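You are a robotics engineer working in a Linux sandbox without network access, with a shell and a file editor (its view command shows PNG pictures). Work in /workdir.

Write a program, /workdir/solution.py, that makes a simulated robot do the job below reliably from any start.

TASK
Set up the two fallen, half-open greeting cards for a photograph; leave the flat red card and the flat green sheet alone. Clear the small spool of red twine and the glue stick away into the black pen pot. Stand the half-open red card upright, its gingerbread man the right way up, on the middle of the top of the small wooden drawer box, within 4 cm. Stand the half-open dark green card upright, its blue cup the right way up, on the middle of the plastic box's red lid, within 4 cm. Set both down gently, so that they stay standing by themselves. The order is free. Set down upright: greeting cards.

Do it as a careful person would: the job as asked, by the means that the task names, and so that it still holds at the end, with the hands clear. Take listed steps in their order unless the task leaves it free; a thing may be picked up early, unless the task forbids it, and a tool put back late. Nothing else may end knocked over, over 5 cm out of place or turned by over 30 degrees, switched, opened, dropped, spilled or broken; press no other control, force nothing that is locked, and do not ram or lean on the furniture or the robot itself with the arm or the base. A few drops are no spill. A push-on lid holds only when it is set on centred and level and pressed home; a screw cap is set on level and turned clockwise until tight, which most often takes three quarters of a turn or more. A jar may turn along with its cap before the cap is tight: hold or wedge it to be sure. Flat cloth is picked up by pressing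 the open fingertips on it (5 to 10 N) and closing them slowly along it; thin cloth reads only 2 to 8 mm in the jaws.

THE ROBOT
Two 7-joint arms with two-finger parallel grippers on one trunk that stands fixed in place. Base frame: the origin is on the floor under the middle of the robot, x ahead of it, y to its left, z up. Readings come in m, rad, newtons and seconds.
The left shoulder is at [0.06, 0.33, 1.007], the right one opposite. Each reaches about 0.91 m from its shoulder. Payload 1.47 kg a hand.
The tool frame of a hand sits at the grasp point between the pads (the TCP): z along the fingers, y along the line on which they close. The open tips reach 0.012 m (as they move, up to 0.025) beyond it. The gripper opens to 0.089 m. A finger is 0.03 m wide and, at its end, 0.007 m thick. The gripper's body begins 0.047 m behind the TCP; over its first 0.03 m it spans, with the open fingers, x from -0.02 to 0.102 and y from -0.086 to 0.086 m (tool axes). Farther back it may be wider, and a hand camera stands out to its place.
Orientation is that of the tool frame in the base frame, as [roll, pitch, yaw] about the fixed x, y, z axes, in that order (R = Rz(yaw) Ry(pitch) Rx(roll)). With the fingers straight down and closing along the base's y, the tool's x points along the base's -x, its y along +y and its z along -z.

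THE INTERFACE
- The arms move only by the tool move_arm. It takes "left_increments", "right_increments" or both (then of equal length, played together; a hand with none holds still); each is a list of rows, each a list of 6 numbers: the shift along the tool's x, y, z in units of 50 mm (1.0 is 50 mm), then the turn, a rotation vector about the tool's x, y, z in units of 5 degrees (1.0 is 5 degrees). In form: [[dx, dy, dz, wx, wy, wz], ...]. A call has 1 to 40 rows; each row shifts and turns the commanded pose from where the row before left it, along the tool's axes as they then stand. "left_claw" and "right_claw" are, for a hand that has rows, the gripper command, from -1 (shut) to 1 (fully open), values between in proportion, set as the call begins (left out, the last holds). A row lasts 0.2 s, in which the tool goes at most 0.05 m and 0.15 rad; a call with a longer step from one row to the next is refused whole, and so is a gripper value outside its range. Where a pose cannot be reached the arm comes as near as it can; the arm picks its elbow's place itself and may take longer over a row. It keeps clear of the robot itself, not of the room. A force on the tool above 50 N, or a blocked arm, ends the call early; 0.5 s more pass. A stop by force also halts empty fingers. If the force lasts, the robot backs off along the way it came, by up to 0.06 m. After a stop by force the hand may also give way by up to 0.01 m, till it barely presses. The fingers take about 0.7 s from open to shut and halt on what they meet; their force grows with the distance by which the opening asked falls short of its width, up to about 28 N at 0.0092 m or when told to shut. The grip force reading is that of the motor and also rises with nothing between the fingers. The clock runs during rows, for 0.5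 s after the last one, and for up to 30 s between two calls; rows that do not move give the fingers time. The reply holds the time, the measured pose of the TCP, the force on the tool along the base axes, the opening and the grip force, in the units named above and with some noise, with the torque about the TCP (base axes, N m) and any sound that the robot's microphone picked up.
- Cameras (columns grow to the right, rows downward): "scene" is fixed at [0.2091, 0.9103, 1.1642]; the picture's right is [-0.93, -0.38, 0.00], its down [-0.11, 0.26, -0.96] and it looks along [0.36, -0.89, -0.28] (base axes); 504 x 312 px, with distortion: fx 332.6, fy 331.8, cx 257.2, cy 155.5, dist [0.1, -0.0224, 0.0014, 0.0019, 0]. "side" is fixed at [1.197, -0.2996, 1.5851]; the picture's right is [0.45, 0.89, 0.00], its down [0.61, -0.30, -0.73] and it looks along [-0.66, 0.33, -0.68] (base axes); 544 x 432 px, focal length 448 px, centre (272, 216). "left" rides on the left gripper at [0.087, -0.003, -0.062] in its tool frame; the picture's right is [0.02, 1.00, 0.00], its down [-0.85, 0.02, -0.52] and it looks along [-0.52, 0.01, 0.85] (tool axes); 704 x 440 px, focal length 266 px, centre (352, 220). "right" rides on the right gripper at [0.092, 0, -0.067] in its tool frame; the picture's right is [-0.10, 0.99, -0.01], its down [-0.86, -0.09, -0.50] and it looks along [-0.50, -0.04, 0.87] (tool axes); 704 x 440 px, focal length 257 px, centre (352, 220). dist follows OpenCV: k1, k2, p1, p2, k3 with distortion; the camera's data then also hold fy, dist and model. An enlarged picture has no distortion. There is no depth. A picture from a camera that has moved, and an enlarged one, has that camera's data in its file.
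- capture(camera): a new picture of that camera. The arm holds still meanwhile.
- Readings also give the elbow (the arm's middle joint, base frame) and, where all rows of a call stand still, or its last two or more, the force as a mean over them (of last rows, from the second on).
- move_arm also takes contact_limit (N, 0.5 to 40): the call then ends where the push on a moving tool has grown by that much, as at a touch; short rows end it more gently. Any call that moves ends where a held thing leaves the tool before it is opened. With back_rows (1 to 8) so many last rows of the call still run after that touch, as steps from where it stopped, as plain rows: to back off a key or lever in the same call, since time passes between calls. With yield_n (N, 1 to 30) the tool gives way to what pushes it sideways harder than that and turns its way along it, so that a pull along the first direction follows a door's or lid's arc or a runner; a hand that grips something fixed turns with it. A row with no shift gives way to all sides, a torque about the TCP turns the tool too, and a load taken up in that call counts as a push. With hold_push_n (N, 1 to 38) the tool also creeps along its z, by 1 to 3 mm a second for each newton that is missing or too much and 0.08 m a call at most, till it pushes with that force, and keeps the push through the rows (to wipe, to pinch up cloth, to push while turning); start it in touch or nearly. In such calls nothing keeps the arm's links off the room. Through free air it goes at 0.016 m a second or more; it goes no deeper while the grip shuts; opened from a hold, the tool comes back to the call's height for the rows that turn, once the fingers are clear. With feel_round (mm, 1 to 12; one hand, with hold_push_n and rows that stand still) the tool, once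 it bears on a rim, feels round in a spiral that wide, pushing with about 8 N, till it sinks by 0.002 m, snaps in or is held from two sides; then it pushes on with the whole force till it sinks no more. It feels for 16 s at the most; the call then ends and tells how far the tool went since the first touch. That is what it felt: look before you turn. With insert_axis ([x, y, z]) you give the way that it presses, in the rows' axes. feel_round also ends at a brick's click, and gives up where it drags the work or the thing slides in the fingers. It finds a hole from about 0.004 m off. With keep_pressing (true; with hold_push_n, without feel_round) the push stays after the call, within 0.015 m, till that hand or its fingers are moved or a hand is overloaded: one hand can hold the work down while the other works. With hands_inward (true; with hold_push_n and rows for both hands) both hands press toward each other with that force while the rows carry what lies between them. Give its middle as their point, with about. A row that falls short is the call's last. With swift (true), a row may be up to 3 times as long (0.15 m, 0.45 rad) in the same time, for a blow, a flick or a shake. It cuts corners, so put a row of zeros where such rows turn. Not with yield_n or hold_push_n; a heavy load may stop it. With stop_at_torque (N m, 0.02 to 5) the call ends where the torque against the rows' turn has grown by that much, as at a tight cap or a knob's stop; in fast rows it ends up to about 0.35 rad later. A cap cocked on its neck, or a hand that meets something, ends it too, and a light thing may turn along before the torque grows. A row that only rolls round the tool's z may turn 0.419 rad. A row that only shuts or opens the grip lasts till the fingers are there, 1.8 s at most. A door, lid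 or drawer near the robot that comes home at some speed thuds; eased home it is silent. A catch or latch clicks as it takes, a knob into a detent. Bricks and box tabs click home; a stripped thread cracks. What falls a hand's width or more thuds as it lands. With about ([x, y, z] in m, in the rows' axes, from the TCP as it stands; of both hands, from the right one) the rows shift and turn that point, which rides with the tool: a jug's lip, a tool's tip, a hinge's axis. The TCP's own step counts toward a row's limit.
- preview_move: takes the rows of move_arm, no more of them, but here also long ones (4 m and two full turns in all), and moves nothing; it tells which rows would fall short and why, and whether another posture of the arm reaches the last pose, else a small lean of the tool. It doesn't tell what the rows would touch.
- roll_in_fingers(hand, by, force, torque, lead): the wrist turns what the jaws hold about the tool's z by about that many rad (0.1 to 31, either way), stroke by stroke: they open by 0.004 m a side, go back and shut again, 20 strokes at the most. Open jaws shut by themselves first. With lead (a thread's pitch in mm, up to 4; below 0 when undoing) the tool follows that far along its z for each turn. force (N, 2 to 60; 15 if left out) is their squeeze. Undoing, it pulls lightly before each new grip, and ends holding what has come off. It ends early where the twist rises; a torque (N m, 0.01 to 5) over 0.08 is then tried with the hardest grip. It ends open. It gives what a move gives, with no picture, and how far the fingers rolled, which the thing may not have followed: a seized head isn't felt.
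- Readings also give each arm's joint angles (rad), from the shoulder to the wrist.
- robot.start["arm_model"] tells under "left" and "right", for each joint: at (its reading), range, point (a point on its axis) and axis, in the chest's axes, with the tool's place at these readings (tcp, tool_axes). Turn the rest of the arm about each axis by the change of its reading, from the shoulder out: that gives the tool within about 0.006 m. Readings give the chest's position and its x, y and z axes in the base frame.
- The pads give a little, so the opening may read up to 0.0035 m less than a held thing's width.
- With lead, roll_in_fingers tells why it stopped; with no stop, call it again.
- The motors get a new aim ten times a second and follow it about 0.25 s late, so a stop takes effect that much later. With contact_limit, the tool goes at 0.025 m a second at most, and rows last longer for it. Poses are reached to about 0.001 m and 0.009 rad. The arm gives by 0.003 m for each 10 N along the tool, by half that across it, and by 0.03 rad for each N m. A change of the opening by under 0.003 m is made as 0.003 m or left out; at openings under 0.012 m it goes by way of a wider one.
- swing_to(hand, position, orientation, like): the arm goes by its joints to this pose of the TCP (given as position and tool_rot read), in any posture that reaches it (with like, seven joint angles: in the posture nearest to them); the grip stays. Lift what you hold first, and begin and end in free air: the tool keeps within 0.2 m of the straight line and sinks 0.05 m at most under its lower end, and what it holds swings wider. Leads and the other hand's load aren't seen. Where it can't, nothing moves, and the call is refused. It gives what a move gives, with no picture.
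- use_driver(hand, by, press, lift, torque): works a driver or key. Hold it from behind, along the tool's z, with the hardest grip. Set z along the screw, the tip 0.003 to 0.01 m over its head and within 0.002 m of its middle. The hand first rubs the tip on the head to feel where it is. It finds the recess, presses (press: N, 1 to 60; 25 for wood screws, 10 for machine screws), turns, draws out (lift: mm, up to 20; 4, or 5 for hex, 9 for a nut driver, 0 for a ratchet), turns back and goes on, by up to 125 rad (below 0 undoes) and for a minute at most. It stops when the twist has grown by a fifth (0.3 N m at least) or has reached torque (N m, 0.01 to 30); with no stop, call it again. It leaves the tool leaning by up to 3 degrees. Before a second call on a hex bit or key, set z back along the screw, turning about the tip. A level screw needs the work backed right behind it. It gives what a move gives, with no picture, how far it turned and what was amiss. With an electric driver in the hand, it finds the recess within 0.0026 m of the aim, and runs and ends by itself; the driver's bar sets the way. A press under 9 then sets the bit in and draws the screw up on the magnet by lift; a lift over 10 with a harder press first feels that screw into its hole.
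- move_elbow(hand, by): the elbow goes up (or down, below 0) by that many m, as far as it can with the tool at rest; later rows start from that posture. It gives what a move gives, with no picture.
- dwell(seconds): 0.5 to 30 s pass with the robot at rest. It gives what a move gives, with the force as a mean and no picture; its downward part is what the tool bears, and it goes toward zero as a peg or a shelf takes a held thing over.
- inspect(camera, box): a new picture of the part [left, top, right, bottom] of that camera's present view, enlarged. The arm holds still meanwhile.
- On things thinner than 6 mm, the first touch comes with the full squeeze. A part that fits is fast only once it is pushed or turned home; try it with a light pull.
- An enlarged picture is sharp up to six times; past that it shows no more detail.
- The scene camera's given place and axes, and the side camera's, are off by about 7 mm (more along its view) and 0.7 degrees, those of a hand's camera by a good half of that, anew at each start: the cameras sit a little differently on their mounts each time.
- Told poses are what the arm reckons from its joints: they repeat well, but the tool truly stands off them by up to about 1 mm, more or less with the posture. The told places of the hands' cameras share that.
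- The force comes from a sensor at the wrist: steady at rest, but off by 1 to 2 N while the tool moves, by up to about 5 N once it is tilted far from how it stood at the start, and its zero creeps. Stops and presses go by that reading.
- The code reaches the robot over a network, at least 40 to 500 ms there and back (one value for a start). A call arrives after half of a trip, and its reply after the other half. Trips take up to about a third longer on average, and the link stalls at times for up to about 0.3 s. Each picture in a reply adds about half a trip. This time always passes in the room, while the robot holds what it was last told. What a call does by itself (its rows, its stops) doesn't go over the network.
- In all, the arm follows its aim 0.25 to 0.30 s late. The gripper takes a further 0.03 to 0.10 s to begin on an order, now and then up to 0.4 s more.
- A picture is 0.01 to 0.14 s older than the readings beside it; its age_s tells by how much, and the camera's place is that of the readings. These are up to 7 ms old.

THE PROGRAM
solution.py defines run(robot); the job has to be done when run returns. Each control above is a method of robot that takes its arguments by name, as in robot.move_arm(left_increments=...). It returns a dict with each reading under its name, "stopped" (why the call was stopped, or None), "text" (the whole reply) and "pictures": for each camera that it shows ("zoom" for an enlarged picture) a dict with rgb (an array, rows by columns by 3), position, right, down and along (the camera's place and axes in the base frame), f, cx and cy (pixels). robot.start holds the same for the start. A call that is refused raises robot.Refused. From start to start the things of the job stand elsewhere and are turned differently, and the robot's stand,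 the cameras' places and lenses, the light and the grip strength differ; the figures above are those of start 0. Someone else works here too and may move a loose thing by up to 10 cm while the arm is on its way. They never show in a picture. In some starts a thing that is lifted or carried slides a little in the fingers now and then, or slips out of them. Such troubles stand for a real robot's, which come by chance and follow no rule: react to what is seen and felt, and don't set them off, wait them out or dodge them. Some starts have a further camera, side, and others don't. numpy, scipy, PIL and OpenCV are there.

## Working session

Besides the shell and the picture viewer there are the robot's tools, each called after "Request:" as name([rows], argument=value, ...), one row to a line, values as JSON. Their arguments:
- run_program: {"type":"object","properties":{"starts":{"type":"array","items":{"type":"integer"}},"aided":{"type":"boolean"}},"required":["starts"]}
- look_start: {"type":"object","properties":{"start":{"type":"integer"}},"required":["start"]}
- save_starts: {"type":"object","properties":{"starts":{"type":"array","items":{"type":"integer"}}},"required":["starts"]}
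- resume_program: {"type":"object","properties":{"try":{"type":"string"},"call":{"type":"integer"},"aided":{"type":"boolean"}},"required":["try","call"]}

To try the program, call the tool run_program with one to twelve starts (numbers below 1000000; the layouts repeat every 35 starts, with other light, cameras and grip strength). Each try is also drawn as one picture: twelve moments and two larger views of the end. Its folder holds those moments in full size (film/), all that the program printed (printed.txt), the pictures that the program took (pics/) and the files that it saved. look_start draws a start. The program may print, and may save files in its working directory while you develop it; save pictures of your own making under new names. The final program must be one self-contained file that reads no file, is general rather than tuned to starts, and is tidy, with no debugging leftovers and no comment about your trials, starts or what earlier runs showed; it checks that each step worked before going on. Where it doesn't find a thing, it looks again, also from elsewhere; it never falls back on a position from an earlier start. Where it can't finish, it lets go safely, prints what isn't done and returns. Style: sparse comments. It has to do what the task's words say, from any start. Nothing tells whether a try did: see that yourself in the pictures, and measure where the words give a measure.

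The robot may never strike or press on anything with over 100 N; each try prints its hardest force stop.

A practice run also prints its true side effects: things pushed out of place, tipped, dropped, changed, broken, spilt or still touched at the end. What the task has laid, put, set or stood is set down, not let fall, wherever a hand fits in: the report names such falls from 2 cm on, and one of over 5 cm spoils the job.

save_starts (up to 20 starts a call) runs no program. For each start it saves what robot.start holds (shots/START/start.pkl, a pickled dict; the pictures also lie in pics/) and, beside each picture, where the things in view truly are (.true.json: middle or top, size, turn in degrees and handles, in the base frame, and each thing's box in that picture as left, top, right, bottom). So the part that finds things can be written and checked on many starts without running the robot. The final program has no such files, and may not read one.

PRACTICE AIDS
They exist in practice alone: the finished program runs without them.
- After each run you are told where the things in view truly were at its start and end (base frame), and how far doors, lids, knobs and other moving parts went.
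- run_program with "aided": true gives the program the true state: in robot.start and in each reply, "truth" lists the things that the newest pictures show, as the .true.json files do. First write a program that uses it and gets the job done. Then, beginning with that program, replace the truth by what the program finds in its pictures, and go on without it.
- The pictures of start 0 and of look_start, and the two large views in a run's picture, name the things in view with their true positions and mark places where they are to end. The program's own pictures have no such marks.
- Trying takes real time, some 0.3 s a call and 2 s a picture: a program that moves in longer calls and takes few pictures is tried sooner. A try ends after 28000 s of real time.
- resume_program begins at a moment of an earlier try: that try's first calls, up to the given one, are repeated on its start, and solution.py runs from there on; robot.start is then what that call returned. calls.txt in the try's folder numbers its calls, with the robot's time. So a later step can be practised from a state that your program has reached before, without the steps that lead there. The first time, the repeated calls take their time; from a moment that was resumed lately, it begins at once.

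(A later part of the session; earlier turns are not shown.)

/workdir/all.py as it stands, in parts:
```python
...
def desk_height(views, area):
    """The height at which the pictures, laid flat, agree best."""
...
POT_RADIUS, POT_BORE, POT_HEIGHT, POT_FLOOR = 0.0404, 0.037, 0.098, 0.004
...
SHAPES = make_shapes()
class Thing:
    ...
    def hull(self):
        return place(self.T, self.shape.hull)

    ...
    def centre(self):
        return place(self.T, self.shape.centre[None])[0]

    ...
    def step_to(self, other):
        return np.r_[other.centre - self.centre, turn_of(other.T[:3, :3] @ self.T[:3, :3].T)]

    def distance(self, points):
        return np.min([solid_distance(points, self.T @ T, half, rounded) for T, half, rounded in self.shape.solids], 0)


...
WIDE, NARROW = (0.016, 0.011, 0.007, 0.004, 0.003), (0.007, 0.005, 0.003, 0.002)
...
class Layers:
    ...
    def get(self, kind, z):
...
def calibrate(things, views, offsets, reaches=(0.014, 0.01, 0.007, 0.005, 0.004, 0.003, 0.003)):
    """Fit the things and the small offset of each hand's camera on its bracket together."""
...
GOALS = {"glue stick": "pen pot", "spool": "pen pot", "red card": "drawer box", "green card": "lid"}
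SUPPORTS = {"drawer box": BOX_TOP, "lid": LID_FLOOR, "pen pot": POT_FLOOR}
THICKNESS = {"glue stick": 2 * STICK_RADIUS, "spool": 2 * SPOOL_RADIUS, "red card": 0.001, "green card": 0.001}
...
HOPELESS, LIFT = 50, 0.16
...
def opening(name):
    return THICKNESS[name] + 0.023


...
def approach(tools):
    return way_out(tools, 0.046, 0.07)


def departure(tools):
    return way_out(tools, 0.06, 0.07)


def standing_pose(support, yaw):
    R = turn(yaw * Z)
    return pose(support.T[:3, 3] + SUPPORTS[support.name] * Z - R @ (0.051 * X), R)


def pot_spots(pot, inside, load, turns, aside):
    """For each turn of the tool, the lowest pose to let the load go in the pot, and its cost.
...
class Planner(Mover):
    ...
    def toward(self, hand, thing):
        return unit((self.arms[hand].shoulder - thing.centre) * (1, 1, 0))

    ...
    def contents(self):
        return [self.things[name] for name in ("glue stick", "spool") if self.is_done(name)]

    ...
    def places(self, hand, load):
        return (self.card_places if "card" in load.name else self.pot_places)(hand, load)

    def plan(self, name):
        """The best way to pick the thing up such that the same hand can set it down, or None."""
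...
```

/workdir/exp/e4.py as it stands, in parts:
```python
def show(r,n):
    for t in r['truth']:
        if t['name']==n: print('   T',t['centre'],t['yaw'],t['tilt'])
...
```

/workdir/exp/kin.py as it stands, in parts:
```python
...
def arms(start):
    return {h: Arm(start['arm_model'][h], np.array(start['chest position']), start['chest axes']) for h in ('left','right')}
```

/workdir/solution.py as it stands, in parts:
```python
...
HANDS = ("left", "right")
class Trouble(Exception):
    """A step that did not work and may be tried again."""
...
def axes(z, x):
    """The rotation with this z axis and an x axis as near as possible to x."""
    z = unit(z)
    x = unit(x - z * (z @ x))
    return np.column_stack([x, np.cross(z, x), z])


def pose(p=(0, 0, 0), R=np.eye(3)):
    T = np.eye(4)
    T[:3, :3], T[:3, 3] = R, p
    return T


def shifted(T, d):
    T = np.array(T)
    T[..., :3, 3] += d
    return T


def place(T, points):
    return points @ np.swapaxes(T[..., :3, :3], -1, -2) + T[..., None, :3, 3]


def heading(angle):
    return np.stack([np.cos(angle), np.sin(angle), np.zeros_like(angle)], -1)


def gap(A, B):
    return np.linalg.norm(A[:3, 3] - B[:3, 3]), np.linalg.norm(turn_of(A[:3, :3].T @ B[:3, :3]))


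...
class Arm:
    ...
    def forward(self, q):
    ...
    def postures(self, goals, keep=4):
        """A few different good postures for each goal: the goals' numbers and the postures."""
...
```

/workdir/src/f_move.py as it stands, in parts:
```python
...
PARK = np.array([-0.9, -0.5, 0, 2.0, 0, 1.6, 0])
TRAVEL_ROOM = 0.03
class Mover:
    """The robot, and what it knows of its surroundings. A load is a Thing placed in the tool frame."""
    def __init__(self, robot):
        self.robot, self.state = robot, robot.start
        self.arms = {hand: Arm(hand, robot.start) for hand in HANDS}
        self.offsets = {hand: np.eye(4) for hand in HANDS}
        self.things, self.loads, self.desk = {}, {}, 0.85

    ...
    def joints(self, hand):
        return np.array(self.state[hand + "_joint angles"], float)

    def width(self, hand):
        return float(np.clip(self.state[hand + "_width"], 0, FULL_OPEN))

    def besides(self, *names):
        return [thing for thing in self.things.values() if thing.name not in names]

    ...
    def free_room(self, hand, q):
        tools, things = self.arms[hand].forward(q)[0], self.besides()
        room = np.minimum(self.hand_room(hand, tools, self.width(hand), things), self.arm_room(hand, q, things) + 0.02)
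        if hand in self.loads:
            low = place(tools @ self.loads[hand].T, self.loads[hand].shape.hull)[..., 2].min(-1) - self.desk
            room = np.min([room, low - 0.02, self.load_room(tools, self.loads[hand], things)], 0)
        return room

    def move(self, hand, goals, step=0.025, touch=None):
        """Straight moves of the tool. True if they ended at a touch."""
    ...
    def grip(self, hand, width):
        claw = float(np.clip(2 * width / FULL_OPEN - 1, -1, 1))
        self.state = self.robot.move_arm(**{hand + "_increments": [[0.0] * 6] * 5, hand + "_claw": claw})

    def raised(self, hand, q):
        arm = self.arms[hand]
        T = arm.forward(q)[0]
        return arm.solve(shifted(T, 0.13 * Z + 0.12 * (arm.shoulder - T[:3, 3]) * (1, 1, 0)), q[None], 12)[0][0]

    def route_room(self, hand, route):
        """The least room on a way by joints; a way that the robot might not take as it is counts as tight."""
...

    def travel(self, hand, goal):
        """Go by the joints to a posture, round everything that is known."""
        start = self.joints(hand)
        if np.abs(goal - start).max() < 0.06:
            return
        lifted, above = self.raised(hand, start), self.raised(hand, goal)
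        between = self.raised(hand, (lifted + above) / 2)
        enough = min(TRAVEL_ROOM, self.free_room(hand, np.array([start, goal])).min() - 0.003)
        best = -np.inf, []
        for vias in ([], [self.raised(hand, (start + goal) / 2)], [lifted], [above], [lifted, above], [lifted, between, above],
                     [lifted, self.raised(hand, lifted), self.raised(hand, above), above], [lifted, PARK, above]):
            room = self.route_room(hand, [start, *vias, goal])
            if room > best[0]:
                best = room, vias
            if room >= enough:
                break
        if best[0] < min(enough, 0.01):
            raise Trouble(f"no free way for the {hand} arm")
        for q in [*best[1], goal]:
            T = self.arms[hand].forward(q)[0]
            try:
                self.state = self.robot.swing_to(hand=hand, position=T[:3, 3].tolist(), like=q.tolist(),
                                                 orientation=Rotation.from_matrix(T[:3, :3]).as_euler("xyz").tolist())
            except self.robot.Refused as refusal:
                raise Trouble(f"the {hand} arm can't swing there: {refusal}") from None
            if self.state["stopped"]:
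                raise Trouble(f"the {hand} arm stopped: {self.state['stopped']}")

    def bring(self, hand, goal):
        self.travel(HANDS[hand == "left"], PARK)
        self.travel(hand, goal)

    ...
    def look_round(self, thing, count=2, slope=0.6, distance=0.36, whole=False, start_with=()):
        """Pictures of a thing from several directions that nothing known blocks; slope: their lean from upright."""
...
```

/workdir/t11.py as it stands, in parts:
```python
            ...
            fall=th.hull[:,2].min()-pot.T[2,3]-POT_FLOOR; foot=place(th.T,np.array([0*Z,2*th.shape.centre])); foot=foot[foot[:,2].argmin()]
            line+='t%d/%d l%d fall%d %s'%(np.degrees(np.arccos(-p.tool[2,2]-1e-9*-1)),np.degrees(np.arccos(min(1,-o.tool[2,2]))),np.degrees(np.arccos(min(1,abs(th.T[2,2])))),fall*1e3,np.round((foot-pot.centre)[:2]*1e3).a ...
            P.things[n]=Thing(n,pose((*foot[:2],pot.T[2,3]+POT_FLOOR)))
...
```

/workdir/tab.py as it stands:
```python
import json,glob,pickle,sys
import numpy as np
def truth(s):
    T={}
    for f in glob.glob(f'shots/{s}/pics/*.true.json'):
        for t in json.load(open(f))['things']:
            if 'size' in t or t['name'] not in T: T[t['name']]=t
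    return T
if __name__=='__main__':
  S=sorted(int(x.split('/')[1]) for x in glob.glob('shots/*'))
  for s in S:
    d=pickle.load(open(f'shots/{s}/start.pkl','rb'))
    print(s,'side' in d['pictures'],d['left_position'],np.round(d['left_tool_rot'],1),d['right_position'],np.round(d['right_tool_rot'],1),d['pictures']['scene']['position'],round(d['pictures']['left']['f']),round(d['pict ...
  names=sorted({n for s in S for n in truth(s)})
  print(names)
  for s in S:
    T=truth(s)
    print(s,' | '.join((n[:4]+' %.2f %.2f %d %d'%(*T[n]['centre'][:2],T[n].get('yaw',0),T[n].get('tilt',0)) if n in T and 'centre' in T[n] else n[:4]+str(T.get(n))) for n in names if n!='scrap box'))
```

```bash
cd /workdir; sed -i 's/np.arccos(-p.tool\[2,2\]-1e-9\*-1)/np.arccos(min(1,-p.tool[2,2]))/' t11.py
cat > src/h_track.py <<'E'


# ---------------------------------------------------------------- keeping track of things

DESK = np.array([(0.0, -0.95), (1.0, 0.95)])
# The left camera's place, aim and picture-down heading for an overview; the right one mirrors them.
OVERVIEW = (((0.32, 0.50, 1.28), (0.42, 0.54), -170), ((0.62, 0.32, 1.25), (0.66, 0.28), 110),
            ((0.68, 0.02, 1.24), (0.68, 0.02), 150), ((0.36, 0.04, 1.22), (0.60, 0.04), 160),
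            ((0.44, 0.46, 1.20), (0.62, 0.22), -150), ((0.44, 0.18, 1.26), (0.52, 0.22), 60))
CONVINCING = {"lid": 0.42, "green card": 0.42, "red card": 0.42, "drawer box": 0.3, "pen pot": 0.48,
              "glue stick": 0.33, "spool": 0.28}
SMALL = ("glue stick", "spool")


class Misplaced(Trouble):
    """A thing is not where it was thought to be."""

    def __init__(self, name):
        super().__init__(f"the {name} isn't where it should be")
        self.name = name


class Tracker(Planner):
    def __init__(self, robot):
        super().__init__(robot)
        self.trusted = set()

    def overview(self, sway=0.0):
        views = []
        for hand, mirror in zip(HANDS, np.array([(1, 1, 1), (1, -1, 1)])):
            cameras = []
            for eye, aim, down in OVERVIEW:
                eye = (eye + 0.05 * sway * heading(2.4 * len(cameras))) * mirror
                along = np.array([*aim, 0.76]) * mirror - eye
                cameras.append(pose(eye, axes(along, np.cross(heading(np.radians(down)) * mirror, along))))
            for q in self.arms[hand].postures(np.array(cameras) @ np.linalg.inv(self.arms[hand].mount), 1)[1]:
                try:
                    self.bring(hand, q)
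                except Trouble:
                    continue
                views.append(self.look(hand))
        if not views:
            raise Trouble("no view of the desk")
        return views

    def spot(self, name, views, area, floor, rests=(0,), doubt=0.002):
        """The likeliest poses of a thing that rests on this floor, whose height is in some doubt."""
        others, tilt, found = self.besides(name), 0.2 if "card" in name else 0.01, []
        for guess in guesses(name, views, others, area, floor, rests, 8 if name in SMALL else 5):
            thing = fit(guess, views, others, (0.02, 0.02, doubt, tilt, tilt, 0.3), floor, reaches=NARROW if name in SMALL else WIDE)
            thing.score *= np.exp(-0.5 * ((thing.hull[:, 2].min() - floor) / (0.008 + 1.2 * doubt)) ** 4)
            found.append(thing)
        return found

    def examine(self, thing):
        """The thing as two new, close pictures show it."""
        in_pot = thing.name in SMALL and "pen pot" in self.things and self.things["pen pot"].distance(thing.centre) < 0
        views = self.look_round(thing, slope=0.12 if in_pot else 0.6)
        tilt = 0.1 if "card" in thing.name or in_pot else 0.01
        return fit(thing, views, self.besides(thing.name), (0.01, 0.01, 0.003, tilt, tilt, 0.2), reaches=NARROW), views

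    def choose(self, found):
        """Take the first of the likely poses that a closer look bears out."""
        tried = []
        for thing in sorted(found, key=lambda thing: -thing.score):
            if thing.score < 0.6 * CONVINCING[thing.name] or len(tried) == 3:
                break
            if all(np.linalg.norm(thing.step_to(other) * (1, 1, 1, 0.03, 0.03, 0.03)) > 0.015 for other in tried):
                tried.append(thing)
                thing, views = self.examine(thing)
                if thing.score > CONVINCING[thing.name]:
                    self.things[thing.name] = thing
                    return views
        self.things.pop(tried[0].name if tried else None, None)
        return []

    def get_bearings(self):
        """Find the desk, the cameras' offsets and the things."""
        views = self.overview()
        self.desk = desk_height(views, DESK)
        for doubt in (0.01, 0.002):
            self.things = {}
            for name in SHAPES:
                if doubt < 0.01 or name not in SMALL:
                    best = max(self.spot(name, views, DESK, self.desk, doubt=doubt), key=lambda thing: thing.score, default=None)
                    if best and best.score > 0.6 * CONVINCING[name]:
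                        self.things[name] = best
            if not self.things:
                raise Trouble("nothing is seen on the desk")
            calibrate(self.besides(), views, self.offsets)
            self.desk = np.median([thing.hull[:, 2].min() for thing in self.besides("pen pot") or self.besides()])
        close = [view for name in SHAPES for view in self.choose(self.spot(name, views, DESK, self.desk))]
        calibrate(self.besides(), views + close, self.offsets, reaches=(0.004, 0.003, 0.003))

    def search(self, name, views, area):
        """Look for a thing at rest in any way, on the desk or on what stands there."""
        self.things.pop(name, None)
        found = self.spot(name, views, area, self.desk, (0, 1, 2))
        for support in self.besides():
            low, high = np.maximum(area[0], support.hull[:, :2].min(0)), np.minimum(area[1], support.hull[:, :2].max(0))
            if name in GOALS and support.name in SUPPORTS and (high - low > 0.02).all():
                found += self.spot(name, views, (low, high), support.T[2, 3] + SUPPORTS[support.name], (0, 1, 2))
        self.choose(found)

    def locate(self, ghost):
        """Look for a thing round the place where it was last known to be."""
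        before = self.things.get(ghost.name)
        views = self.look_round(ghost, count=3, distance=0.4, whole=True)
        self.search(ghost.name, views, ghost.centre[:2] + np.array([[-0.16], [0.16]]))
        if before and ghost.name in self.things and np.linalg.norm(self.things[ghost.name].centre - before.centre) < 0.006:
            self.trusted.add(ghost.name)

    def confirm(self, hand, name):
        """One picture from where the hand is, to correct a thing's place a little."""
        thing, view = self.things[name], self.look(hand, self.things[name])
        others = self.besides(name) + ([self.held(hand)] if hand in self.loads else [])
        seen = fit(thing, [view], others, (0.006, 0.006, 0.0005, 0.005, 0.005, 0.08), reaches=NARROW)
        if seen.score > 0.7 * CONVINCING[name] and np.abs(seen.hull - thing.hull).max() < 0.009:
            self.things[name] = seen
        elif name not in self.trusted:
            raise Misplaced(name)

    def check_load(self, hand):
        """See that the hand still holds its load, and how it sits in the fingers now."""
        thing, tool = self.held(hand), self.tool(hand)
        if thing.name in SMALL and self.width(hand) < THICKNESS[thing.name] - 0.008:
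            raise Misplaced(thing.name)
        play = (0.004, 0.0005, 0.006, 0.005, 0.1, 0.005) if thing.name in SMALL else (0.012, 0.001, 0.012, 0.02, 0.15, 0.02)
        seen = fit(thing, [self.look(hand, thing)], [], play, frame=tool[:3, :3], reaches=NARROW if thing.name in SMALL else WIDE)
        if seen.score > 0.6 * CONVINCING[thing.name]:
            self.loads[hand] = Thing(thing.name, np.linalg.inv(tool) @ seen.T)
        elif self.width(hand) < 0.0003:
            raise Misplaced(thing.name)
E
cat > src/i_job.py <<'E'


# ---------------------------------------------------------------- the job

ATTEMPTS = 7


class Job(Tracker):
    def __init__(self, robot):
        super().__init__(robot)
        self.retreat = {}  # for a hand that is down among the things: the poses that lead out again

    def back_off(self, hand):
        self.move(hand, self.retreat.pop(hand, []))

    def take(self, name, pick):
        hand = pick.hand
        self.bring(hand, pick.hover)
        self.grip(hand, opening(name))
        grasp = np.linalg.inv(self.things[name].T) @ pick.tool
        for stage in ("behind", "there", "shut"):
            self.confirm(hand, name)
            tool = self.things[name].T @ grasp
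            behind, hover = approach(tool)[[2, 5]]
            goal = behind if stage == "behind" else tool
            self.retreat[hand] = [hover] if stage == "behind" else [behind, hover]
            if stage != "shut" and self.move(hand, [goal], step=0.005, touch=4):
                raise Trouble(f"the hand touched something on its way to the {name}")
        self.grip(hand, 0)
        self.things.pop(name)
        self.loads[hand], self.retreat[hand] = Thing(name, pick.load), [shifted(tool, LIFT * Z)]
        self.move(hand, [shifted(tool, 0.04 * Z)], step=0.008)
        self.back_off(hand)
        self.check_load(hand)

    def carry(self, hand):
        """Bring the load over its goal, and see both again from there."""
        options = self.places(hand, self.loads[hand])
        for option in sorted(options, key=lambda o: o.cost + 0.25 * np.linalg.norm(o.hover - self.joints(hand)))[:4]:
            if self.route(hand, option.hover) is not None:
                self.bring(hand, option.hover)
                self.check_load(hand)
                self.confirm(hand, GOALS[self.loads[hand].name])
                return option
        raise Trouble(f"no way to set the {self.loads[hand].name} down")

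    def lower(self, hand, goal, step, touch):
        """Down to the goal or to a touch; True at a touch."""
        return self.move(hand, [goal], step=step, touch=touch)

    def put_in(self, hand, option):
        pot, name = self.things["pen pot"], self.loads[hand].name
        tool = pot_spots(pot, self.contents(), self.loads[hand], [option.tool[:3, :3]], self.toward(hand, pot))[0][0]
        self.retreat[hand] = [shifted(tool, 0.13 * Z)]
        self.move(hand, self.retreat[hand])
        self.lower(hand, tool, 0.004, 2.5)
        thing = self.held(hand)
        if thing.centre[2] > pot.T[2, 3] + POT_HEIGHT:
            raise Trouble(f"the {name} doesn't go into the pot")
        self.grip(hand, THICKNESS[name] + 0.005)
        self.loads.pop(hand)
        foot = min(place(thing.T, np.array([0 * Z, 2 * thing.shape.centre])), key=lambda p: p[2])
        self.things[name] = Thing(name, pose((*foot[:2], pot.T[2, 3] + POT_FLOOR)))
        self.move(hand, [shifted(self.tool(hand), 0.05 * Z)], step=0.008)
        self.back_off(hand)

    def stand(self, hand, option):
        name = self.loads[hand].name
        planned = option.tool @ option.load
        card = standing_pose(self.things[GOALS[name]], np.arctan2(planned[1, 0], planned[0, 0]))
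        for height in (0.07, 0.025):
            tool = card @ np.linalg.inv(self.loads[hand].T)
            self.retreat[hand] = [shifted(tool, 0.07 * Z)]
            self.move(hand, [shifted(tool, height * Z)], step=0.01)
        self.check_load(hand)
        tool = card @ np.linalg.inv(self.loads[hand].T)
        self.move(hand, [shifted(tool, 0.025 * Z)], step=0.005)
        self.lower(hand, shifted(tool, 0.006 * Z), 0.003, 3)
        if not self.lower(hand, shifted(tool, -0.01 * Z), 0.0005, 1.5):
            raise Misplaced(GOALS[name])
        self.things[name] = self.held(hand)
        self.grip(hand, opening(name))
        self.loads.pop(hand)
        self.retreat[hand] = list(departure(self.tool(hand))[[2, 5]])
        self.move(hand, self.retreat[hand][:1], step=0.008)
        self.back_off(hand)

    def do(self, name, pick):
        self.take(name, pick)
        (self.put_in if name in SMALL else self.stand)(pick.hand, self.carry(pick.hand))
        thing, _ = self.examine(self.things[name])

    def work(self):
        self.get_bearings()
        for name in GOALS:
            if name in self.things:
                pick = self.plan(name)
                if pick:
                    self.do(name, pick)
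        for hand in HANDS:
            self.travel(hand, PARK)


def run(robot):
    Job(robot).work()
E
python - <<'E'
p='/workdir/src/f_move.py'; s=open(p).read()
a=s.index('    def travel(self'); b=s.index('    def bring')
s=s[:a]+'''    def route(self, hand, goal):
        """Postures that lead to this one round everything that is known, or None."""
        start = self.joints(hand)
        lifted, above = self.raised(hand, start), self.raised(hand, goal)
        between = self.raised(hand, (lifted + above) / 2)
        enough = min(TRAVEL_ROOM, self.free_room(hand, np.array([start, goal])).min() - 0.003)
        best, most = None, min(enough, 0.01)
        for vias in ([], [self.raised(hand, (start + goal) / 2)], [lifted], [above], [lifted, above], [lifted, between, above],
                     [lifted, self.raised(hand, lifted), self.raised(hand, above), above], [lifted, PARK, above]):
            room = self.route_room(hand, [start, *vias, goal])
            if room >= most:
                best, most = [*vias, goal], room
            if room >= enough:
                break
        return best

    def travel(self, hand, goal):
        if np.abs(goal - self.joints(hand)).max() < 0.06:
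            return
        route = self.route(hand, goal)
        if route is None:
            raise Trouble(f"no free way for the {hand} arm")
        for q in route:
            T = self.arms[hand].forward(q)[0]
            try:
                self.state = self.robot.swing_to(hand=hand, position=T[:3, 3].tolist(), like=q.tolist(),
                                                 orientation=Rotation.from_matrix(T[:3, :3]).as_euler("xyz").tolist())
            except self.robot.Refused as refusal:
                raise Trouble(f"the {hand} arm can't swing there: {refusal}") from None
            if self.state["stopped"]:
                raise Trouble(f"the {hand} arm stopped: {self.state['stopped']}")

'''+s[b:]
s=s.replace("self.things, self.loads, self.desk = {}, {}, 0.85","self.things, self.loads, self.desk = {}, {}, 0.8")
open(p,'w').write(s)
E
mkdir -p devsrc; cat > devsrc/log.py <<'E'


# ---------------------------------------------------------------- DEV LOGGING
import pickle,time,traceback
_N={'lid':'lid','green card':'cocoa thank-you card','red card':'gingerbread greeting card','drawer box':'small drawer box','pen pot':'pen pot','glue stick':'glue stick','spool':'twine spool'}
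_L=dict(log=[],views=[],fits=[],job=None,truth={},depth=0)
def _log(*a):
    j=_L['job']; _L['log'].append('%6.1f '%j.state['time_s']+' '.join(str(x) for x in a))
def _r(v,k=1e3): return np.round(np.asarray(v)*k,1).tolist()
class _Robot:
    def __init__(s,r): s._r=r; s.start=r.start; s.Refused=r.Refused
    def __getattr__(s,n):
        f=getattr(s._r,n)
        def g(**k):
            out=f(**k)
            if 'truth' in out: _L['truth']={t['name']:t for t in out['truth']}
            if n=='move_arm':
                h='left' if 'left_increments' in k else 'right'
                _log('   mv',h[0],len(k[h+'_increments']),k.get(h+'_claw',''),k.get('contact_limit',''),_r(out[h+'_position']),'F',_r(out[h+'_ft_force'],1),'w',out[h+'_width'],out['stopped'] or '',[l for l in out['text'].splitlines() if 'sound' in l.lower() or 'thud' in l])
            elif n=='swing_to':
                h=k['hand']; _log('   sw',h[0],_r(out[h+'_position']),'dq %.2f'%np.abs(np.array(out[h+'_joint angles'])-k['like']).max(),'w',out[h+'_width'],out['stopped'] or '')
            return out
        return g
_look=Mover.look
def look(self,hand,thing=None):
    v=_look(self,hand,thing); v.n=len(_L['views']); v.truth=_L['truth']
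    _L['views'].append(dict(rgb=cv2.imencode('.png',v.rgb)[1],f=v.f,cx=v.middle[0]+.5,cy=v.middle[1]+.5,position=v.told[:3,3],right=v.told[:3,0],down=v.told[:3,1],along=v.told[:3,2],
        hand=hand,tool=self.tool(hand),width=self.width(hand),what=thing and thing.name,truth=_L['truth'],T=v.T,things={n:t.T for n,t in self.things.items()},
        held={self.loads[h].name:self.held(h).T for h in self.loads},desk=self.desk))
    return v
Mover.look=look
_fit=fit
def fit(thing,views,others,play,floor=None,**k):
    new=_fit(thing,views,others,play,floor,**k)
    if floor is None:
        t=views[-1].truth.get(_N[thing.name]); st=thing.step_to(new)
        _log('  fit',thing.name,[v.n for v in views],'%.2f'%new.score,'step',_r(st[:3]),_r(st[3:],57.3),*(['err',_r(new.centre-t['centre']),t.get('tilt')] if t and 'centre' in t else []))
        _L['fits'].append((thing.name,[v.n for v in views],thing.T,new.T,new.score))
    return new
def _wrap(cls,name,show=lambda s,a,r:''):
    f=getattr(cls,name)
    def g(self,*a,**k):
        _log(name,*[x if isinstance(x,str) else x.name for x in a if isinstance(x,(str,Thing))]); t0=time.process_time()
        try: r=f(self,*a,**k)
        except Trouble as e:
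            _log(name,'TROUBLE',e); raise
        x=show(self,a,r)
        if x: _log(' ->',x,'cpu %.1f'%(time.process_time()-t0))
        return r
    setattr(cls,name,g)
_wrap(Planner,'plan',lambda s,a,r:'none' if r is None else '%s %.1f tilt %d steeper %d'%(r.hand,r.cost,np.degrees(np.arccos(min(1,-r.tool[2,2]))),np.degrees(gap(r.tool@r.load,s.things[a[0]].T)[1])))
_wrap(Tracker,'get_bearings',lambda s,a,r:'desk %.4f '%s.desk+' '.join('%s %s'%(n,_r(t.centre)) for n,t in s.things.items()))
_wrap(Tracker,'choose',lambda s,a,r:' '.join('%s %.2f %s'%(t.name[:3],t.score,np.round(t.centre,2)) for t in sorted(a[0],key=lambda t:-t.score)[:3])+' taken'*bool(r))
for _n in ('locate','search','confirm','check_load','overview'): _wrap(Tracker,_n)
for _n in ('take','carry','put_in','stand','recover','make_room','set_aside','review'):
    if hasattr(Job,_n): _wrap(Job,_n)
_init=Job.__init__
def _i(self,robot): _init(self,robot); _L['job']=self
Job.__init__=_i
_run=run
def run(robot):
    try: _run(_Robot(robot))
    except Exception:
        traceback.print_exc(limit=-4); _log(traceback.format_exc())
    finally:
        open('log.txt','w').write('\n'.join(_L['log'])+'\n')
        pickle.dump(dict(views=_L['views'],fits=_L['fits']),open('views.pkl','wb'))
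E
cat src/*.py devsrc/log.py > solution.py; python -c "import solution"
```

```text
(no output)
```

Request:
run_program(starts=[4,2], aided=true)

```text
start 4: the program ran to its end; ended at 159 s after 74 calls; force stops 0; side effects: glue stick is still touched; picture: runs/014_start4/film.png
truly, at the start (base frame, m): twine spool middle [0.65, 0.134, 0.776], turned -88.0 degrees; pen pot middle [0.86, 0.2, 0.816], turned 108.0 degrees; glue stick middle [0.464, 0.117, 0.809], turned 162.0 degrees; gingerbread greeting card middle [0.555, 0.103, 0.789], turned -79.0 degrees; small drawer box middle [0.806, -0.096, 0.824], turned -84.0 degrees; cocoa thank-you card middle [0.562, -0.349, 0.789], turned -64.0 degrees; lid middle [0.583, -0.094, 0.82], turned -71.0 degrees; scrap box middle [0.583, -0.094, 0.791], turned -71.0 degrees
truly, at the end (base frame, m): twine spool middle [0.65, 0.134, 0.776], turned -88.0 degrees; pen pot middle [0.86, 0.2, 0.816], turned 108.0 degrees; glue stick middle [0.855, 0.204, 0.821], turned -148.0 degrees; gingerbread greeting card middle [0.555, 0.103, 0.789], turned -79.0 degrees; small drawer box middle [0.806, -0.096, 0.824], turned -84.0 degrees; cocoa thank-you card middle [0.562, -0.349, 0.789], turned -64.0 degrees; lid middle [0.583, -0.094, 0.82], turned -71.0 degrees; pull tab middle [0.825, 0.305, 0.768], slid to 0.0 (shut 0.0, open 0.012); yellow tape runner middle [0.982, 0.154, 0.774], turned -88.0 degrees; glass craft mat middle [0.873, 0.373, 0.764], turned -88.0 degrees; cocoa card middle [0.799, 0.381, 0.768], turned -86.0 degrees; buttons drawer middle [0.787, -0.005, 0.845], slid to 0.0 (shut 0.0, open 0.095); ink blending tool middle [0.945, 0.013, 0.801], turned -88.0 degrees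; foam drawer middle [0.787, -0.005, 0.784], slid to 0.0 (shut 0.0, open 0.095); blending foam middle [0.945, 0.013, 0.765], slid to -0.0 (shut 0.0, open 0.005); ink pad middle [0.931, 0.421, 0.775], turned -85.0 degrees
truly, parts that move: pull tab slides from 0 (shut) to 12 (open) mm: 0 at the start, 0 to 0 on the way, 0 at the end; buttons drawer slides from 0 (shut) to 95 (open) mm: 0 at the start, 0 to 0 on the way, 0 at the end; bells drawer slides from 0 (shut) to 95 (open) mm: 0 at the start, 0 to 0 on the way, 0 at the end; foam drawer slides from 0 (shut) to 95 (open) mm: 0 at the start, 0 to 0 on the way, 0 at the end; twine drawer slides from 0 (shut) to 95 (open) mm: 0 at the start, 0 to 0 on the way, 0 at the end; gems drawer slides from 0 (shut) to 95 (open) mm: 0 at the start, 0 to 0 on the way, 0 at the end; spare drawer slides from 0 (shut) to 95 (open) mm: 0 at the start, 0 to 0 on the way, 0 at the end; heat tool switch slides from 0 (shut) to 8 (open) mm: 0 at the start, 0 to 0 on the way, 0 at the end
Traceback (most recent call last):
  File "solution.py", line 1373, in g
    try: r=f(self,*a,**k)
           ~^^^^^^^^^^^^^
  File "solution.py", line 1280, in put_in
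    self.lower(hand, tool, 0.004, 2.5)
    ~~~~~~~~~~^^^^^^^^^^^^^^^^^^^^^^^^
  File "solution.py", line 1273, in lower
    return self.move(hand, [goal], step=step, touch=touch)
           ~~~~~~~~~^^^^^^^^^^^^^^^^^^^^^^^^^^^^^^^^^^^^^^
  File "solution.py", line 753, in move
    raise Trouble(f"the {hand} arm stopped: {self.state['stopped']}")
<run_path>.Trouble: the left arm stopped: stopped in row 33 (left hand): the force on the tool changed by as much as was asked; the commanded pose now lies on the row's line, as far along as the tool got

start 2: the program ran to its end; ended at 211 s after 114 calls; force stops 0; side effects: shelf card is still touched; picture: runs/014_start2/film.png
truly, at the start (base frame, m): twine spool middle [0.598, 0.14, 0.773], turned -89.0 degrees; pen pot middle [0.809, 0.172, 0.813], turned 81.0 degrees; glue stick middle [0.441, 0.246, 0.806], turned -148.0 degrees; gingerbread greeting card middle [0.486, 0.105, 0.786], turned -66.0 degrees; small drawer box middle [0.751, -0.094, 0.821], turned -80.0 degrees; cocoa thank-you card middle [0.504, -0.341, 0.786], turned -64.0 degrees; lid middle [0.52, -0.101, 0.817], turned -89.0 degrees; scrap box middle [0.52, -0.101, 0.788], turned -89.0 degrees
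truly, at the end (base frame, m): twine spool middle [0.822, 0.169, 0.784], turned -129.0 degrees; pen pot middle [0.807, 0.173, 0.813], turned 79.0 degrees; glue stick middle [0.784, 0.177, 0.816], turned -103.0 degrees; gingerbread greeting card middle [0.491, 0.091, 0.811], turned -65.0 degrees; small drawer box middle [0.751, -0.094, 0.821], turned -80.0 degrees; cocoa thank-you card middle [0.504, -0.341, 0.786], turned -64.0 degrees; lid middle [0.52, -0.101, 0.817], turned -89.0 degrees; scrap box middle [0.52, -0.101, 0.788], turned -89.0 degrees; buttons drawer middle [0.725, -0.004, 0.842], slid to 0.0 (shut 0.0, open 0.095); foam drawer middle [0.725, -0.004, 0.781], slid to 0.0 (shut 0.0, open 0.095); bells drawer middle [0.742, -0.096, 0.842], slid to 0.0 (shut 0.0, open 0.095); gems drawer middle [0.742, -0.096, 0.781], slid to 0.0 (shut 0.0, open 0.095); ink pad lid middle [0.605, -0.3, 0.789], turned -89.0 degrees; ink pad middle [0.605, -0.3, 0.784], turned -89.0 degrees; ink pad lid middle [0.605, -0.3, 0.77], turned -89.0 degrees; ink pad middle [0.605, -0.3, 0.765], turned -89.0 degrees
truly, parts that move: pull tab slides from 0 (shut) to 12 (open) mm: 0 at the start, 0 to 0 on the way, 0 at the end; buttons drawer slides from 0 (shut) to 95 (open) mm: 0 at the start, 0 to 0 on the way, 0 at the end; bells drawer slides from 0 (shut) to 95 (open) mm: 0 at the start, 0 to 0 on the way, 0 at the end; foam drawer slides from 0 (shut) to 95 (open) mm: 0 at the start, 0 to 0 on the way, 0 at the end; twine drawer slides from 0 (shut) to 95 (open) mm: 0 at the start, 0 to 0 on the way, 0 at the end; gems drawer slides from 0 (shut) to 95 (open) mm: 0 at the start, 0 to 0 on the way, 0 at the end; spare drawer slides from 0 (shut) to 95 (open) mm: 0 at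 the start, 0 to 0 on the way, 0 at the end; blending foam slides from 0 (shut) to 5 (open) mm: -0 at the start, -0 to -0 on the way, -0 at the end
Traceback (most recent call last):
  File "solution.py", line 1313, in do
    self.take(name, pick)
    ~~~~~~~~~^^^^^^^^^^^^
  File "solution.py", line 1373, in g
    try: r=f(self,*a,**k)
           ~^^^^^^^^^^^^^
  File "solution.py", line 1256, in take
    self.move(hand, [shifted(tool, 0.04 * Z)], step=0.008)
    ~~~~~~~~~^^^^^^^^^^^^^^^^^^^^^^^^^^^^^^^^^^^^^^^^^^^^^
  File "solution.py", line 756, in move
    raise Trouble(f"the {hand} arm fell short")
<run_path>.Trouble: the right arm fell short
```

```bash
cd /workdir; ls runs/014_start2; cat runs/014_start2/log.txt | cut -c1-190; tail -22 runs/014_start4/log.txt | cut -c1-220
```

```text
calls.txt
film
film.png
log.txt
pics
printed.txt
solution.py
views.pkl
   0.0 get_bearings
   0.0 overview
   0.0    sw r [263.5, -587.0, 1146.9] dq 0.01 w 0.0888 
   3.7    sw l [304.0, 496.7, 1171.2] dq 0.04 w 0.0888 
   6.5    sw l [610.5, 344.9, 1142.9] dq 0.01 w 0.0888 
   9.1    sw l [644.7, 33.1, 1137.0] dq 0.04 w 0.0888 
  12.0    sw l [374.8, 49.1, 1110.3] dq 0.00 w 0.0888 
  15.2    sw l [445.1, 389.5, 1114.9] dq 0.01 w 0.0888 
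  18.3    sw l [469.8, 223.5, 1163.2] dq 0.03 w 0.0888 
  21.9    sw l [264.2, 586.8, 1147.3] dq 0.02 w 0.0888 
  25.3    sw r [303.1, -493.9, 1176.3] dq 0.05 w 0.0888 
  27.2    sw r [608.3, -345.0, 1148.1] dq 0.11 w 0.0888 
  30.6    sw r [643.1, -32.6, 1141.8] dq 0.05 w 0.0888 
  33.4    sw r [372.2, -47.8, 1115.7] dq 0.05 w 0.0888 
  36.7    sw r [444.2, -391.6, 1121.5] dq 0.02 w 0.0888 
  39.7    sw r [467.3, -223.4, 1168.4] dq 0.01 w 0.0888 
  43.2 choose
  43.2    sw r [558.5, -289.7, 986.7] dq 0.02 w 0.0888 
  55.7    sw r [451.5, 2.2, 1036.4] dq 0.13 w 0.0888 
  58.7   fit lid [12, 13] 0.67 step [-0.0, 0.0, 0.0] [0.0, 0.0, -0.1] err [0.1, 0.0, -25.1] 0
  58.7  -> lid 0.67 [ 0.52 -0.1   0.79] lid 0.36 [0.65 0.72 0.79] lid 0.36 [0.65 0.72 0.79] taken cpu 0.3
  58.7 choose
  58.7    sw r [515.9, -222.0, 1019.8] dq 0.11 w 0.0888 
  62.2    sw r [579.4, -439.9, 1013.9] dq 0.00 w 0.0888 
  64.3   fit green card [14, 15] 0.77 step [-0.1, 0.0, -0.2] [-0.1, 0.0, 0.1] err [-1.4, 3.7, -14.4] 90
  64.3  -> gre 0.63 [ 0.5  -0.34  0.77] gre 0.37 [ 0.74 -0.39  0.77] gre 0.36 [ 0.73 -0.39  0.77] taken cpu 0.3
  64.3 choose
  64.3    sw r [262.1, -585.6, 1147.5] dq 0.01 w 0.0888 
  67.3    sw l [482.6, 235.8, 1007.7] dq 0.00 w 0.0888 
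  69.5    sw l [418.8, 10.1, 1013.1] dq 0.05 w 0.0888 
  71.6   fit red card [16, 17] 0.81 step [-0.1, 0.1, 0.0] [-0.1, 0.1, -0.0] err [-1.4, 3.5, -14.1] 90
  71.6  -> red 0.72 [0.48 0.11 0.77] red 0.59 [0.66 0.8  0.77] red 0.13 [0.72 0.37 0.78] taken cpu 0.4
  71.6 choose
  71.6    sw l [263.5, 586.8, 1147.7] dq 0.00 w 0.0888 
  75.9    sw r [658.5, -214.2, 1049.7] dq 0.13 w 0.0888 
  79.0    sw r [596.7, -46.8, 1043.0] dq 0.05 w 0.0888 
  82.3   fit drawer box [18, 19] 0.49 step [-0.0, -0.3, 0.0] [-0.0, -0.1, 0.0] err [-0.1, -0.2, 0.5] 0
  82.3  -> dra 0.46 [ 0.75 -0.09  0.82] dra 0.24 [ 0.81 -0.08  0.82] dra 0.21 [ 0.7  -0.1   0.82] taken cpu 0.4
  82.3 choose
  82.3    sw r [264.5, -587.3, 1146.8] dq 0.01 w 0.0888 
  86.4    sw l [721.7, 287.4, 1036.0] dq 0.01 w 0.0888 
  89.5    sw l [729.6, 67.8, 1041.6] dq 0.01 w 0.0888 
  92.5   fit pen pot [20, 21] 0.60 step [-2.2, -0.8, 1.4] [-0.0, 0.0, -0.0] err [1.1, 0.6, -2.4] 0
  92.5  -> pen 0.75 [0.81 0.17 0.81] pen 0.41 [0.84 0.48 0.81] pen 0.34 [0.96 0.5  0.81] taken cpu 0.4
  92.5 choose
  92.5    sw l [546.9, 259.8, 1052.1] dq 0.01 w 0.0888 
  95.8    sw l [358.5, 139.5, 1038.1] dq 0.01 w 0.0888 
  98.0   fit glue stick [22, 23] 0.66 step [-0.1, 0.0, -0.4] [0.0, 0.0, 0.1] err [-0.7, -0.3, 0.1] 0
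  98.0  -> glu 0.49 [0.44 0.25 0.81] glu 0.25 [0.08 0.39 0.81] glu 0.21 [ 0.26 -0.62  0.81] taken cpu 0.3
  98.0 choose
  98.0    sw l [600.1, 260.5, 1012.6] dq 0.07 w 0.0888 
 101.0    sw l [591.4, -10.7, 994.1] dq 0.06 w 0.0888 
 103.5   fit spool [24, 25] 0.54 step [0.1, -0.1, 0.0] [-0.0, -0.0, 0.0] err [-0.3, 0.4, 0.6] 0
 103.5  -> spo 0.50 [0.6  0.14 0.77] spo 0.24 [0.77 0.84 0.77] spo 0.16 [0.58 0.79 0.77] taken cpu 0.3
 103.5  -> desk 0.7578 lid [520.2, -101.0, 791.7] green card [502.8, -337.4, 771.6] red card [484.8, 108.4, 771.7] drawer box [751.4, -93.9, 821.0] pen pot [809.6, 172.4, 812.5] glue stick [
 103.5 plan glue stick
 103.5  -> left 0.9 tilt 27 steeper 0 cpu 1.8
 103.5 take glue stick
 103.5    sw l [421.5, 273.5, 971.2] dq 0.01 w 0.0888 
 109.1    mv l 5 0.072072072072072  [421.6, 273.3, 971.2] F [0.7, 0.4, 0.2] w 0.048  []
 111.2 confirm left glue stick
 111.2   fit glue stick [26] 0.49 step [0.1, 0.0, 0.0] [0.0, 0.0, -0.0] err [-0.4, -0.2, 0.3] 0
 111.2    mv l 14  4 [423.4, 273.9, 902.4] F [0.4, 0.6, 0.1] w 0.048  []
 115.7 confirm left glue stick
 115.7   fit glue stick [27] 0.52 step [-0.1, -0.2, 0.0] [-0.0, -0.0, -0.0] err [-0.5, -0.4, 0.3] 0
 115.7    mv l 10  4 [434.8, 255.2, 860.3] F [0.5, 0.4, 0.0] w 0.048  []
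 118.7 confirm left glue stick
 118.7   fit glue stick [28] 0.57 step [0.1, 0.1, 0.0] [0.0, -0.0, -0.0] err [-0.4, -0.3, 0.3] 0
 118.7    mv l 5 -1.0  [434.7, 255.5, 860.4] F [0.5, 0.5, 0.1] w 0.0248  []
 121.0    mv l 6   [434.5, 255.1, 901.7] F [0.5, 0.5, -0.3] w 0.0248  []
 122.9    mv l 5   [435.0, 255.9, 1020.7] F [0.3, 0.5, -0.2] w 0.0248  []
 124.6 check_load left
 124.6   fit glue stick [29] 0.47 step [-0.3, 0.4, 0.3] [0.5, 0.3, -0.0] err [-0.0, 0.6, 0.3] 1
 124.6 carry left
 124.6    sw l [793.8, 175.4, 1002.3] dq 0.01 w 0.0248 
 127.7 check_load left
 127.7   fit glue stick [30] 0.24 step [0.0, 0.0, 0.1] [-0.1, -0.7, 0.0] err [0.0, 0.7, -0.0] 9
 127.7 confirm left pen pot
 127.7   fit pen pot [31] 0.63 step [0.2, 0.5, 0.0] [0.0, -0.0, -0.0] err [0.8, 0.9, -0.5] 0
 127.7 put_in left
 127.7    mv l 1   [794.5, 176.6, 1003.9] F [0.0, 0.5, -0.2] w 0.0248  []
 129.1    mv l 33  2.5 [792.8, 176.1, 872.8] F [0.6, 0.2, 0.7] w 0.0248  []
 136.4    mv l 5 -0.33333333333333337  [792.7, 176.1, 872.8] F [0.3, 0.6, 0.3] w 0.0296  []
 138.7    mv l 7   [792.2, 176.6, 922.5] F [0.0, 0.7, 0.3] w 0.0296  []
 140.8    mv l 4   [793.9, 176.6, 1002.9] F [0.3, 0.7, 0.2] w 0.0296  []
 142.4    sw l [762.3, 161.6, 1082.5] dq 0.01 w 0.0296 
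 143.7    sw l [747.4, 214.2, 1077.0] dq 0.02 w 0.0296 
 146.2   fit glue stick [32, 33] 0.46 step [-5.8, 0.8, 0.3] [-0.0, 0.2, -0.0] err [-0.3, 0.4, 0.2] 0
 146.2 plan spool
 146.2  -> left 3.1 tilt 14 steeper 0 cpu 2.9
 146.2 take spool
 146.2    sw l [582.6, 132.1, 915.6] dq 0.02 w 0.0296 
 152.5    mv l 5 0.23873873873873874  [582.6, 132.1, 915.6] F [-0.2, 0.2, 0.2] w 0.0549  []
 154.4 confirm left spool
 154.4   fit spool [34] 0.26 step [-0.1, 0.1, -0.0] [0.0, 0.0, 0.0] err [-0.4, 0.7, 0.2] 0
 154.4    mv l 14  4 [583.3, 133.2, 846.7] F [-0.1, 0.1, 0.2] w 0.0549  []
 158.2 confirm left spool
 158.2   fit spool [35] 0.29 step [0.2, 0.1, -0.0] [-0.0, 0.0, 0.0] err [-0.2, 0.9, 0.2] 0
 158.2    mv l 10  4 [593.1, 138.0, 801.0] F [0.1, 0.3, 0.2] w 0.0549  []
 161.1 confirm left spool
 161.1   fit spool [36] 0.42 step [-0.1, 0.0, -0.0] [-0.0, 0.0, -0.0] err [-0.3, 0.9, 0.2] 0
 161.1    mv l 5 -1.0  [592.7, 137.8, 801.0] F [0.1, 0.2, 0.2] w 0.0312  []
 163.5    mv l 6   [591.8, 138.1, 841.1] F [0.1, 0.4, -0.1] w 0.0312  []
 165.4    mv l 5   [591.5, 138.6, 960.9] F [0.3, 0.3, 0.2] w 0.0312  []
 167.1 check_load left
 167.1   fit spool [37] 0.41 step [-0.1, -0.1, 0.4] [-0.5, 0.9, 0.0] err [-0.3, 0.4, -0.8] 0
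 167.1 carry left
 167.1    sw l [810.5, 173.4, 985.6] dq 0.02 w 0.0312 
 169.9 check_load left
 169.9   fit spool [38] 0.52 step [0.1, -0.0, 0.3] [0.2, 1.0, -0.0] err [0.9, 0.8, 0.5] 14
 169.9 confirm left pen pot
 169.9   fit pen pot [39] 0.58 step [-0.7, -0.1, -0.0] [-0.0, 0.0, -0.0] err [2.1, -0.2, -0.5] 0
 169.9 put_in left
 169.9    mv l 1   [809.2, 172.7, 985.3] F [0.3, 0.2, 0.0] w 0.0312  []
 171.6    mv l 33  2.5 [808.2, 172.9, 853.1] F [0.2, 0.2, 0.4] w 0.0312  []
 178.8    mv l 5 -0.16666666666666674  [808.1, 172.7, 854.0] F [1.2, 0.1, 2.1] w 0.0372  []
 180.7    mv l 7   [808.5, 172.5, 903.9] F [0.1, 0.2, 0.3] w 0.0372  []
 182.8    mv l 4   [809.0, 173.0, 985.1] F [0.5, 0.7, 0.1] w 0.0372  []
 184.5    sw l [780.6, 141.7, 1047.3] dq 0.01 w 0.0372 
 186.2    sw l [797.2, 195.6, 1048.6] dq 0.05 w 0.0372 
 187.7   fit spool [40, 41] 0.43 step [-1.3, 0.2, 0.3] [0.3, 0.4, -0.0] err [0.5, 0.7, -0.2] 0
 187.7 plan red card
 187.7  -> right 1.9 tilt 60 steeper 18 cpu 0.9
 187.7 take red card
 187.7    sw l [263.5, 586.9, 1147.0] dq 0.01 w 0.0372 
 191.3    sw r [515.1, -396.9, 1115.8] dq 0.01 w 0.0888 
 193.9    sw r [414.1, 19.6, 903.2] dq 0.05 w 0.0888 
 197.4    mv r 5 -0.45945945945945943  [414.1, 19.5, 903.2] F [0.7, -0.2, -0.4] w 0.0237  []
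 199.7 confirm right red card
 199.7   fit red card [42] 0.78 step [0.1, 0.1, 0.0] [0.0, -0.0, -0.1] err [-1.1, 3.5, -14.3] 90
 199.7    mv r 15  4 [413.5, 19.5, 833.7] F [0.4, 0.2, -0.6] w 0.0237  []
 203.6 confirm right red card
 203.6   fit red card [43] 0.77 step [-0.5, 0.1, 0.0] [0.0, -0.0, 0.2] err [-1.6, 3.6, -14.3] 90
 203.6    mv r 10  4 [436.6, 51.9, 810.5] F [0.5, 0.0, -0.5] w 0.0237  []
 206.6 confirm right red card
 206.6   fit red card [44] 0.75 step [0.0, -0.5, 0.0] [0.0, -0.0, -0.0] err [-1.5, 3.1, -14.3] 90
 206.6    mv r 5 -1.0  [435.8, 56.1, 817.1] F [-1.4, 2.5, 9.4] w 0.0075  []
 209.0    mv r 5   [438.7, 47.1, 843.6] F [0.7, 0.2, -0.8] w 0.0008  []
 210.7 take TROUBLE the right arm fell short
 210.7 Traceback (most recent call last):
  File "solution.py", line 1391, in run
    try: _run(_Robot(robot))
         ~~~~^^^^^^^^^^^^^^^
  File "solution.py", line 1329, in run
    Job(robot).work()
    ~~~~~~~~~~~~~~~^^
  File "solution.py", line 1323, in work
    self.do(name, pick)
    ~~~~~~~^^^^^^^^^^^^
  File "solution.py", line 1313, in do
    self.take(name, pick)
    ~~~~~~~~~^^^^^^^^^^^^
  File "solution.py", line 1373, in g
    try: r=f(self,*a,**k)
           ~^^^^^^^^^^^^^
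  File "solution.py", line 1256, in take
    self.move(hand, [shifted(tool, 0.04 * Z)], step=0.008)
    ~~~~~~~~~^^^^^^^^^^^^^^^^^^^^^^^^^^^^^^^^^^^^^^^^^^^^^
  File "solution.py", line 756, in move
    raise Trouble(f"the {hand} arm fell short")
<run_path>.Trouble: the right arm fell short

  File "solution.py", line 1329, in run
    Job(robot).work()
    ~~~~~~~~~~~~~~~^^
  File "solution.py", line 1323, in work
    self.do(name, pick)
    ~~~~~~~^^^^^^^^^^^^
  File "solution.py", line 1314, in do
    (self.put_in if name in SMALL else self.stand)(pick.hand, self.carry(pick.hand))
    ~~~~~~~~~~~~~~~~~~~~~~~~~~~~~~~~~~~~~~~~~~~~~~^^^^^^^^^^^^^^^^^^^^^^^^^^^^^^^^^^
  File "solution.py", line 1373, in g
    try: r=f(self,*a,**k)
           ~^^^^^^^^^^^^^
  File "solution.py", line 1280, in put_in
    self.lower(hand, tool, 0.004, 2.5)
    ~~~~~~~~~~^^^^^^^^^^^^^^^^^^^^^^^^
  File "solution.py", line 1273, in lower
    return self.move(hand, [goal], step=step, touch=touch)
           ~~~~~~~~~^^^^^^^^^^^^^^^^^^^^^^^^^^^^^^^^^^^^^^
  File "solution.py", line 753, in move
    raise Trouble(f"the {hand} arm stopped: {self.state['stopped']}")
<run_path>.Trouble: the left arm stopped: stopped in row 33 (left hand): the force on the tool changed by as much as was asked; the commanded pose now lies on the row's line, as far along as the tool got
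```

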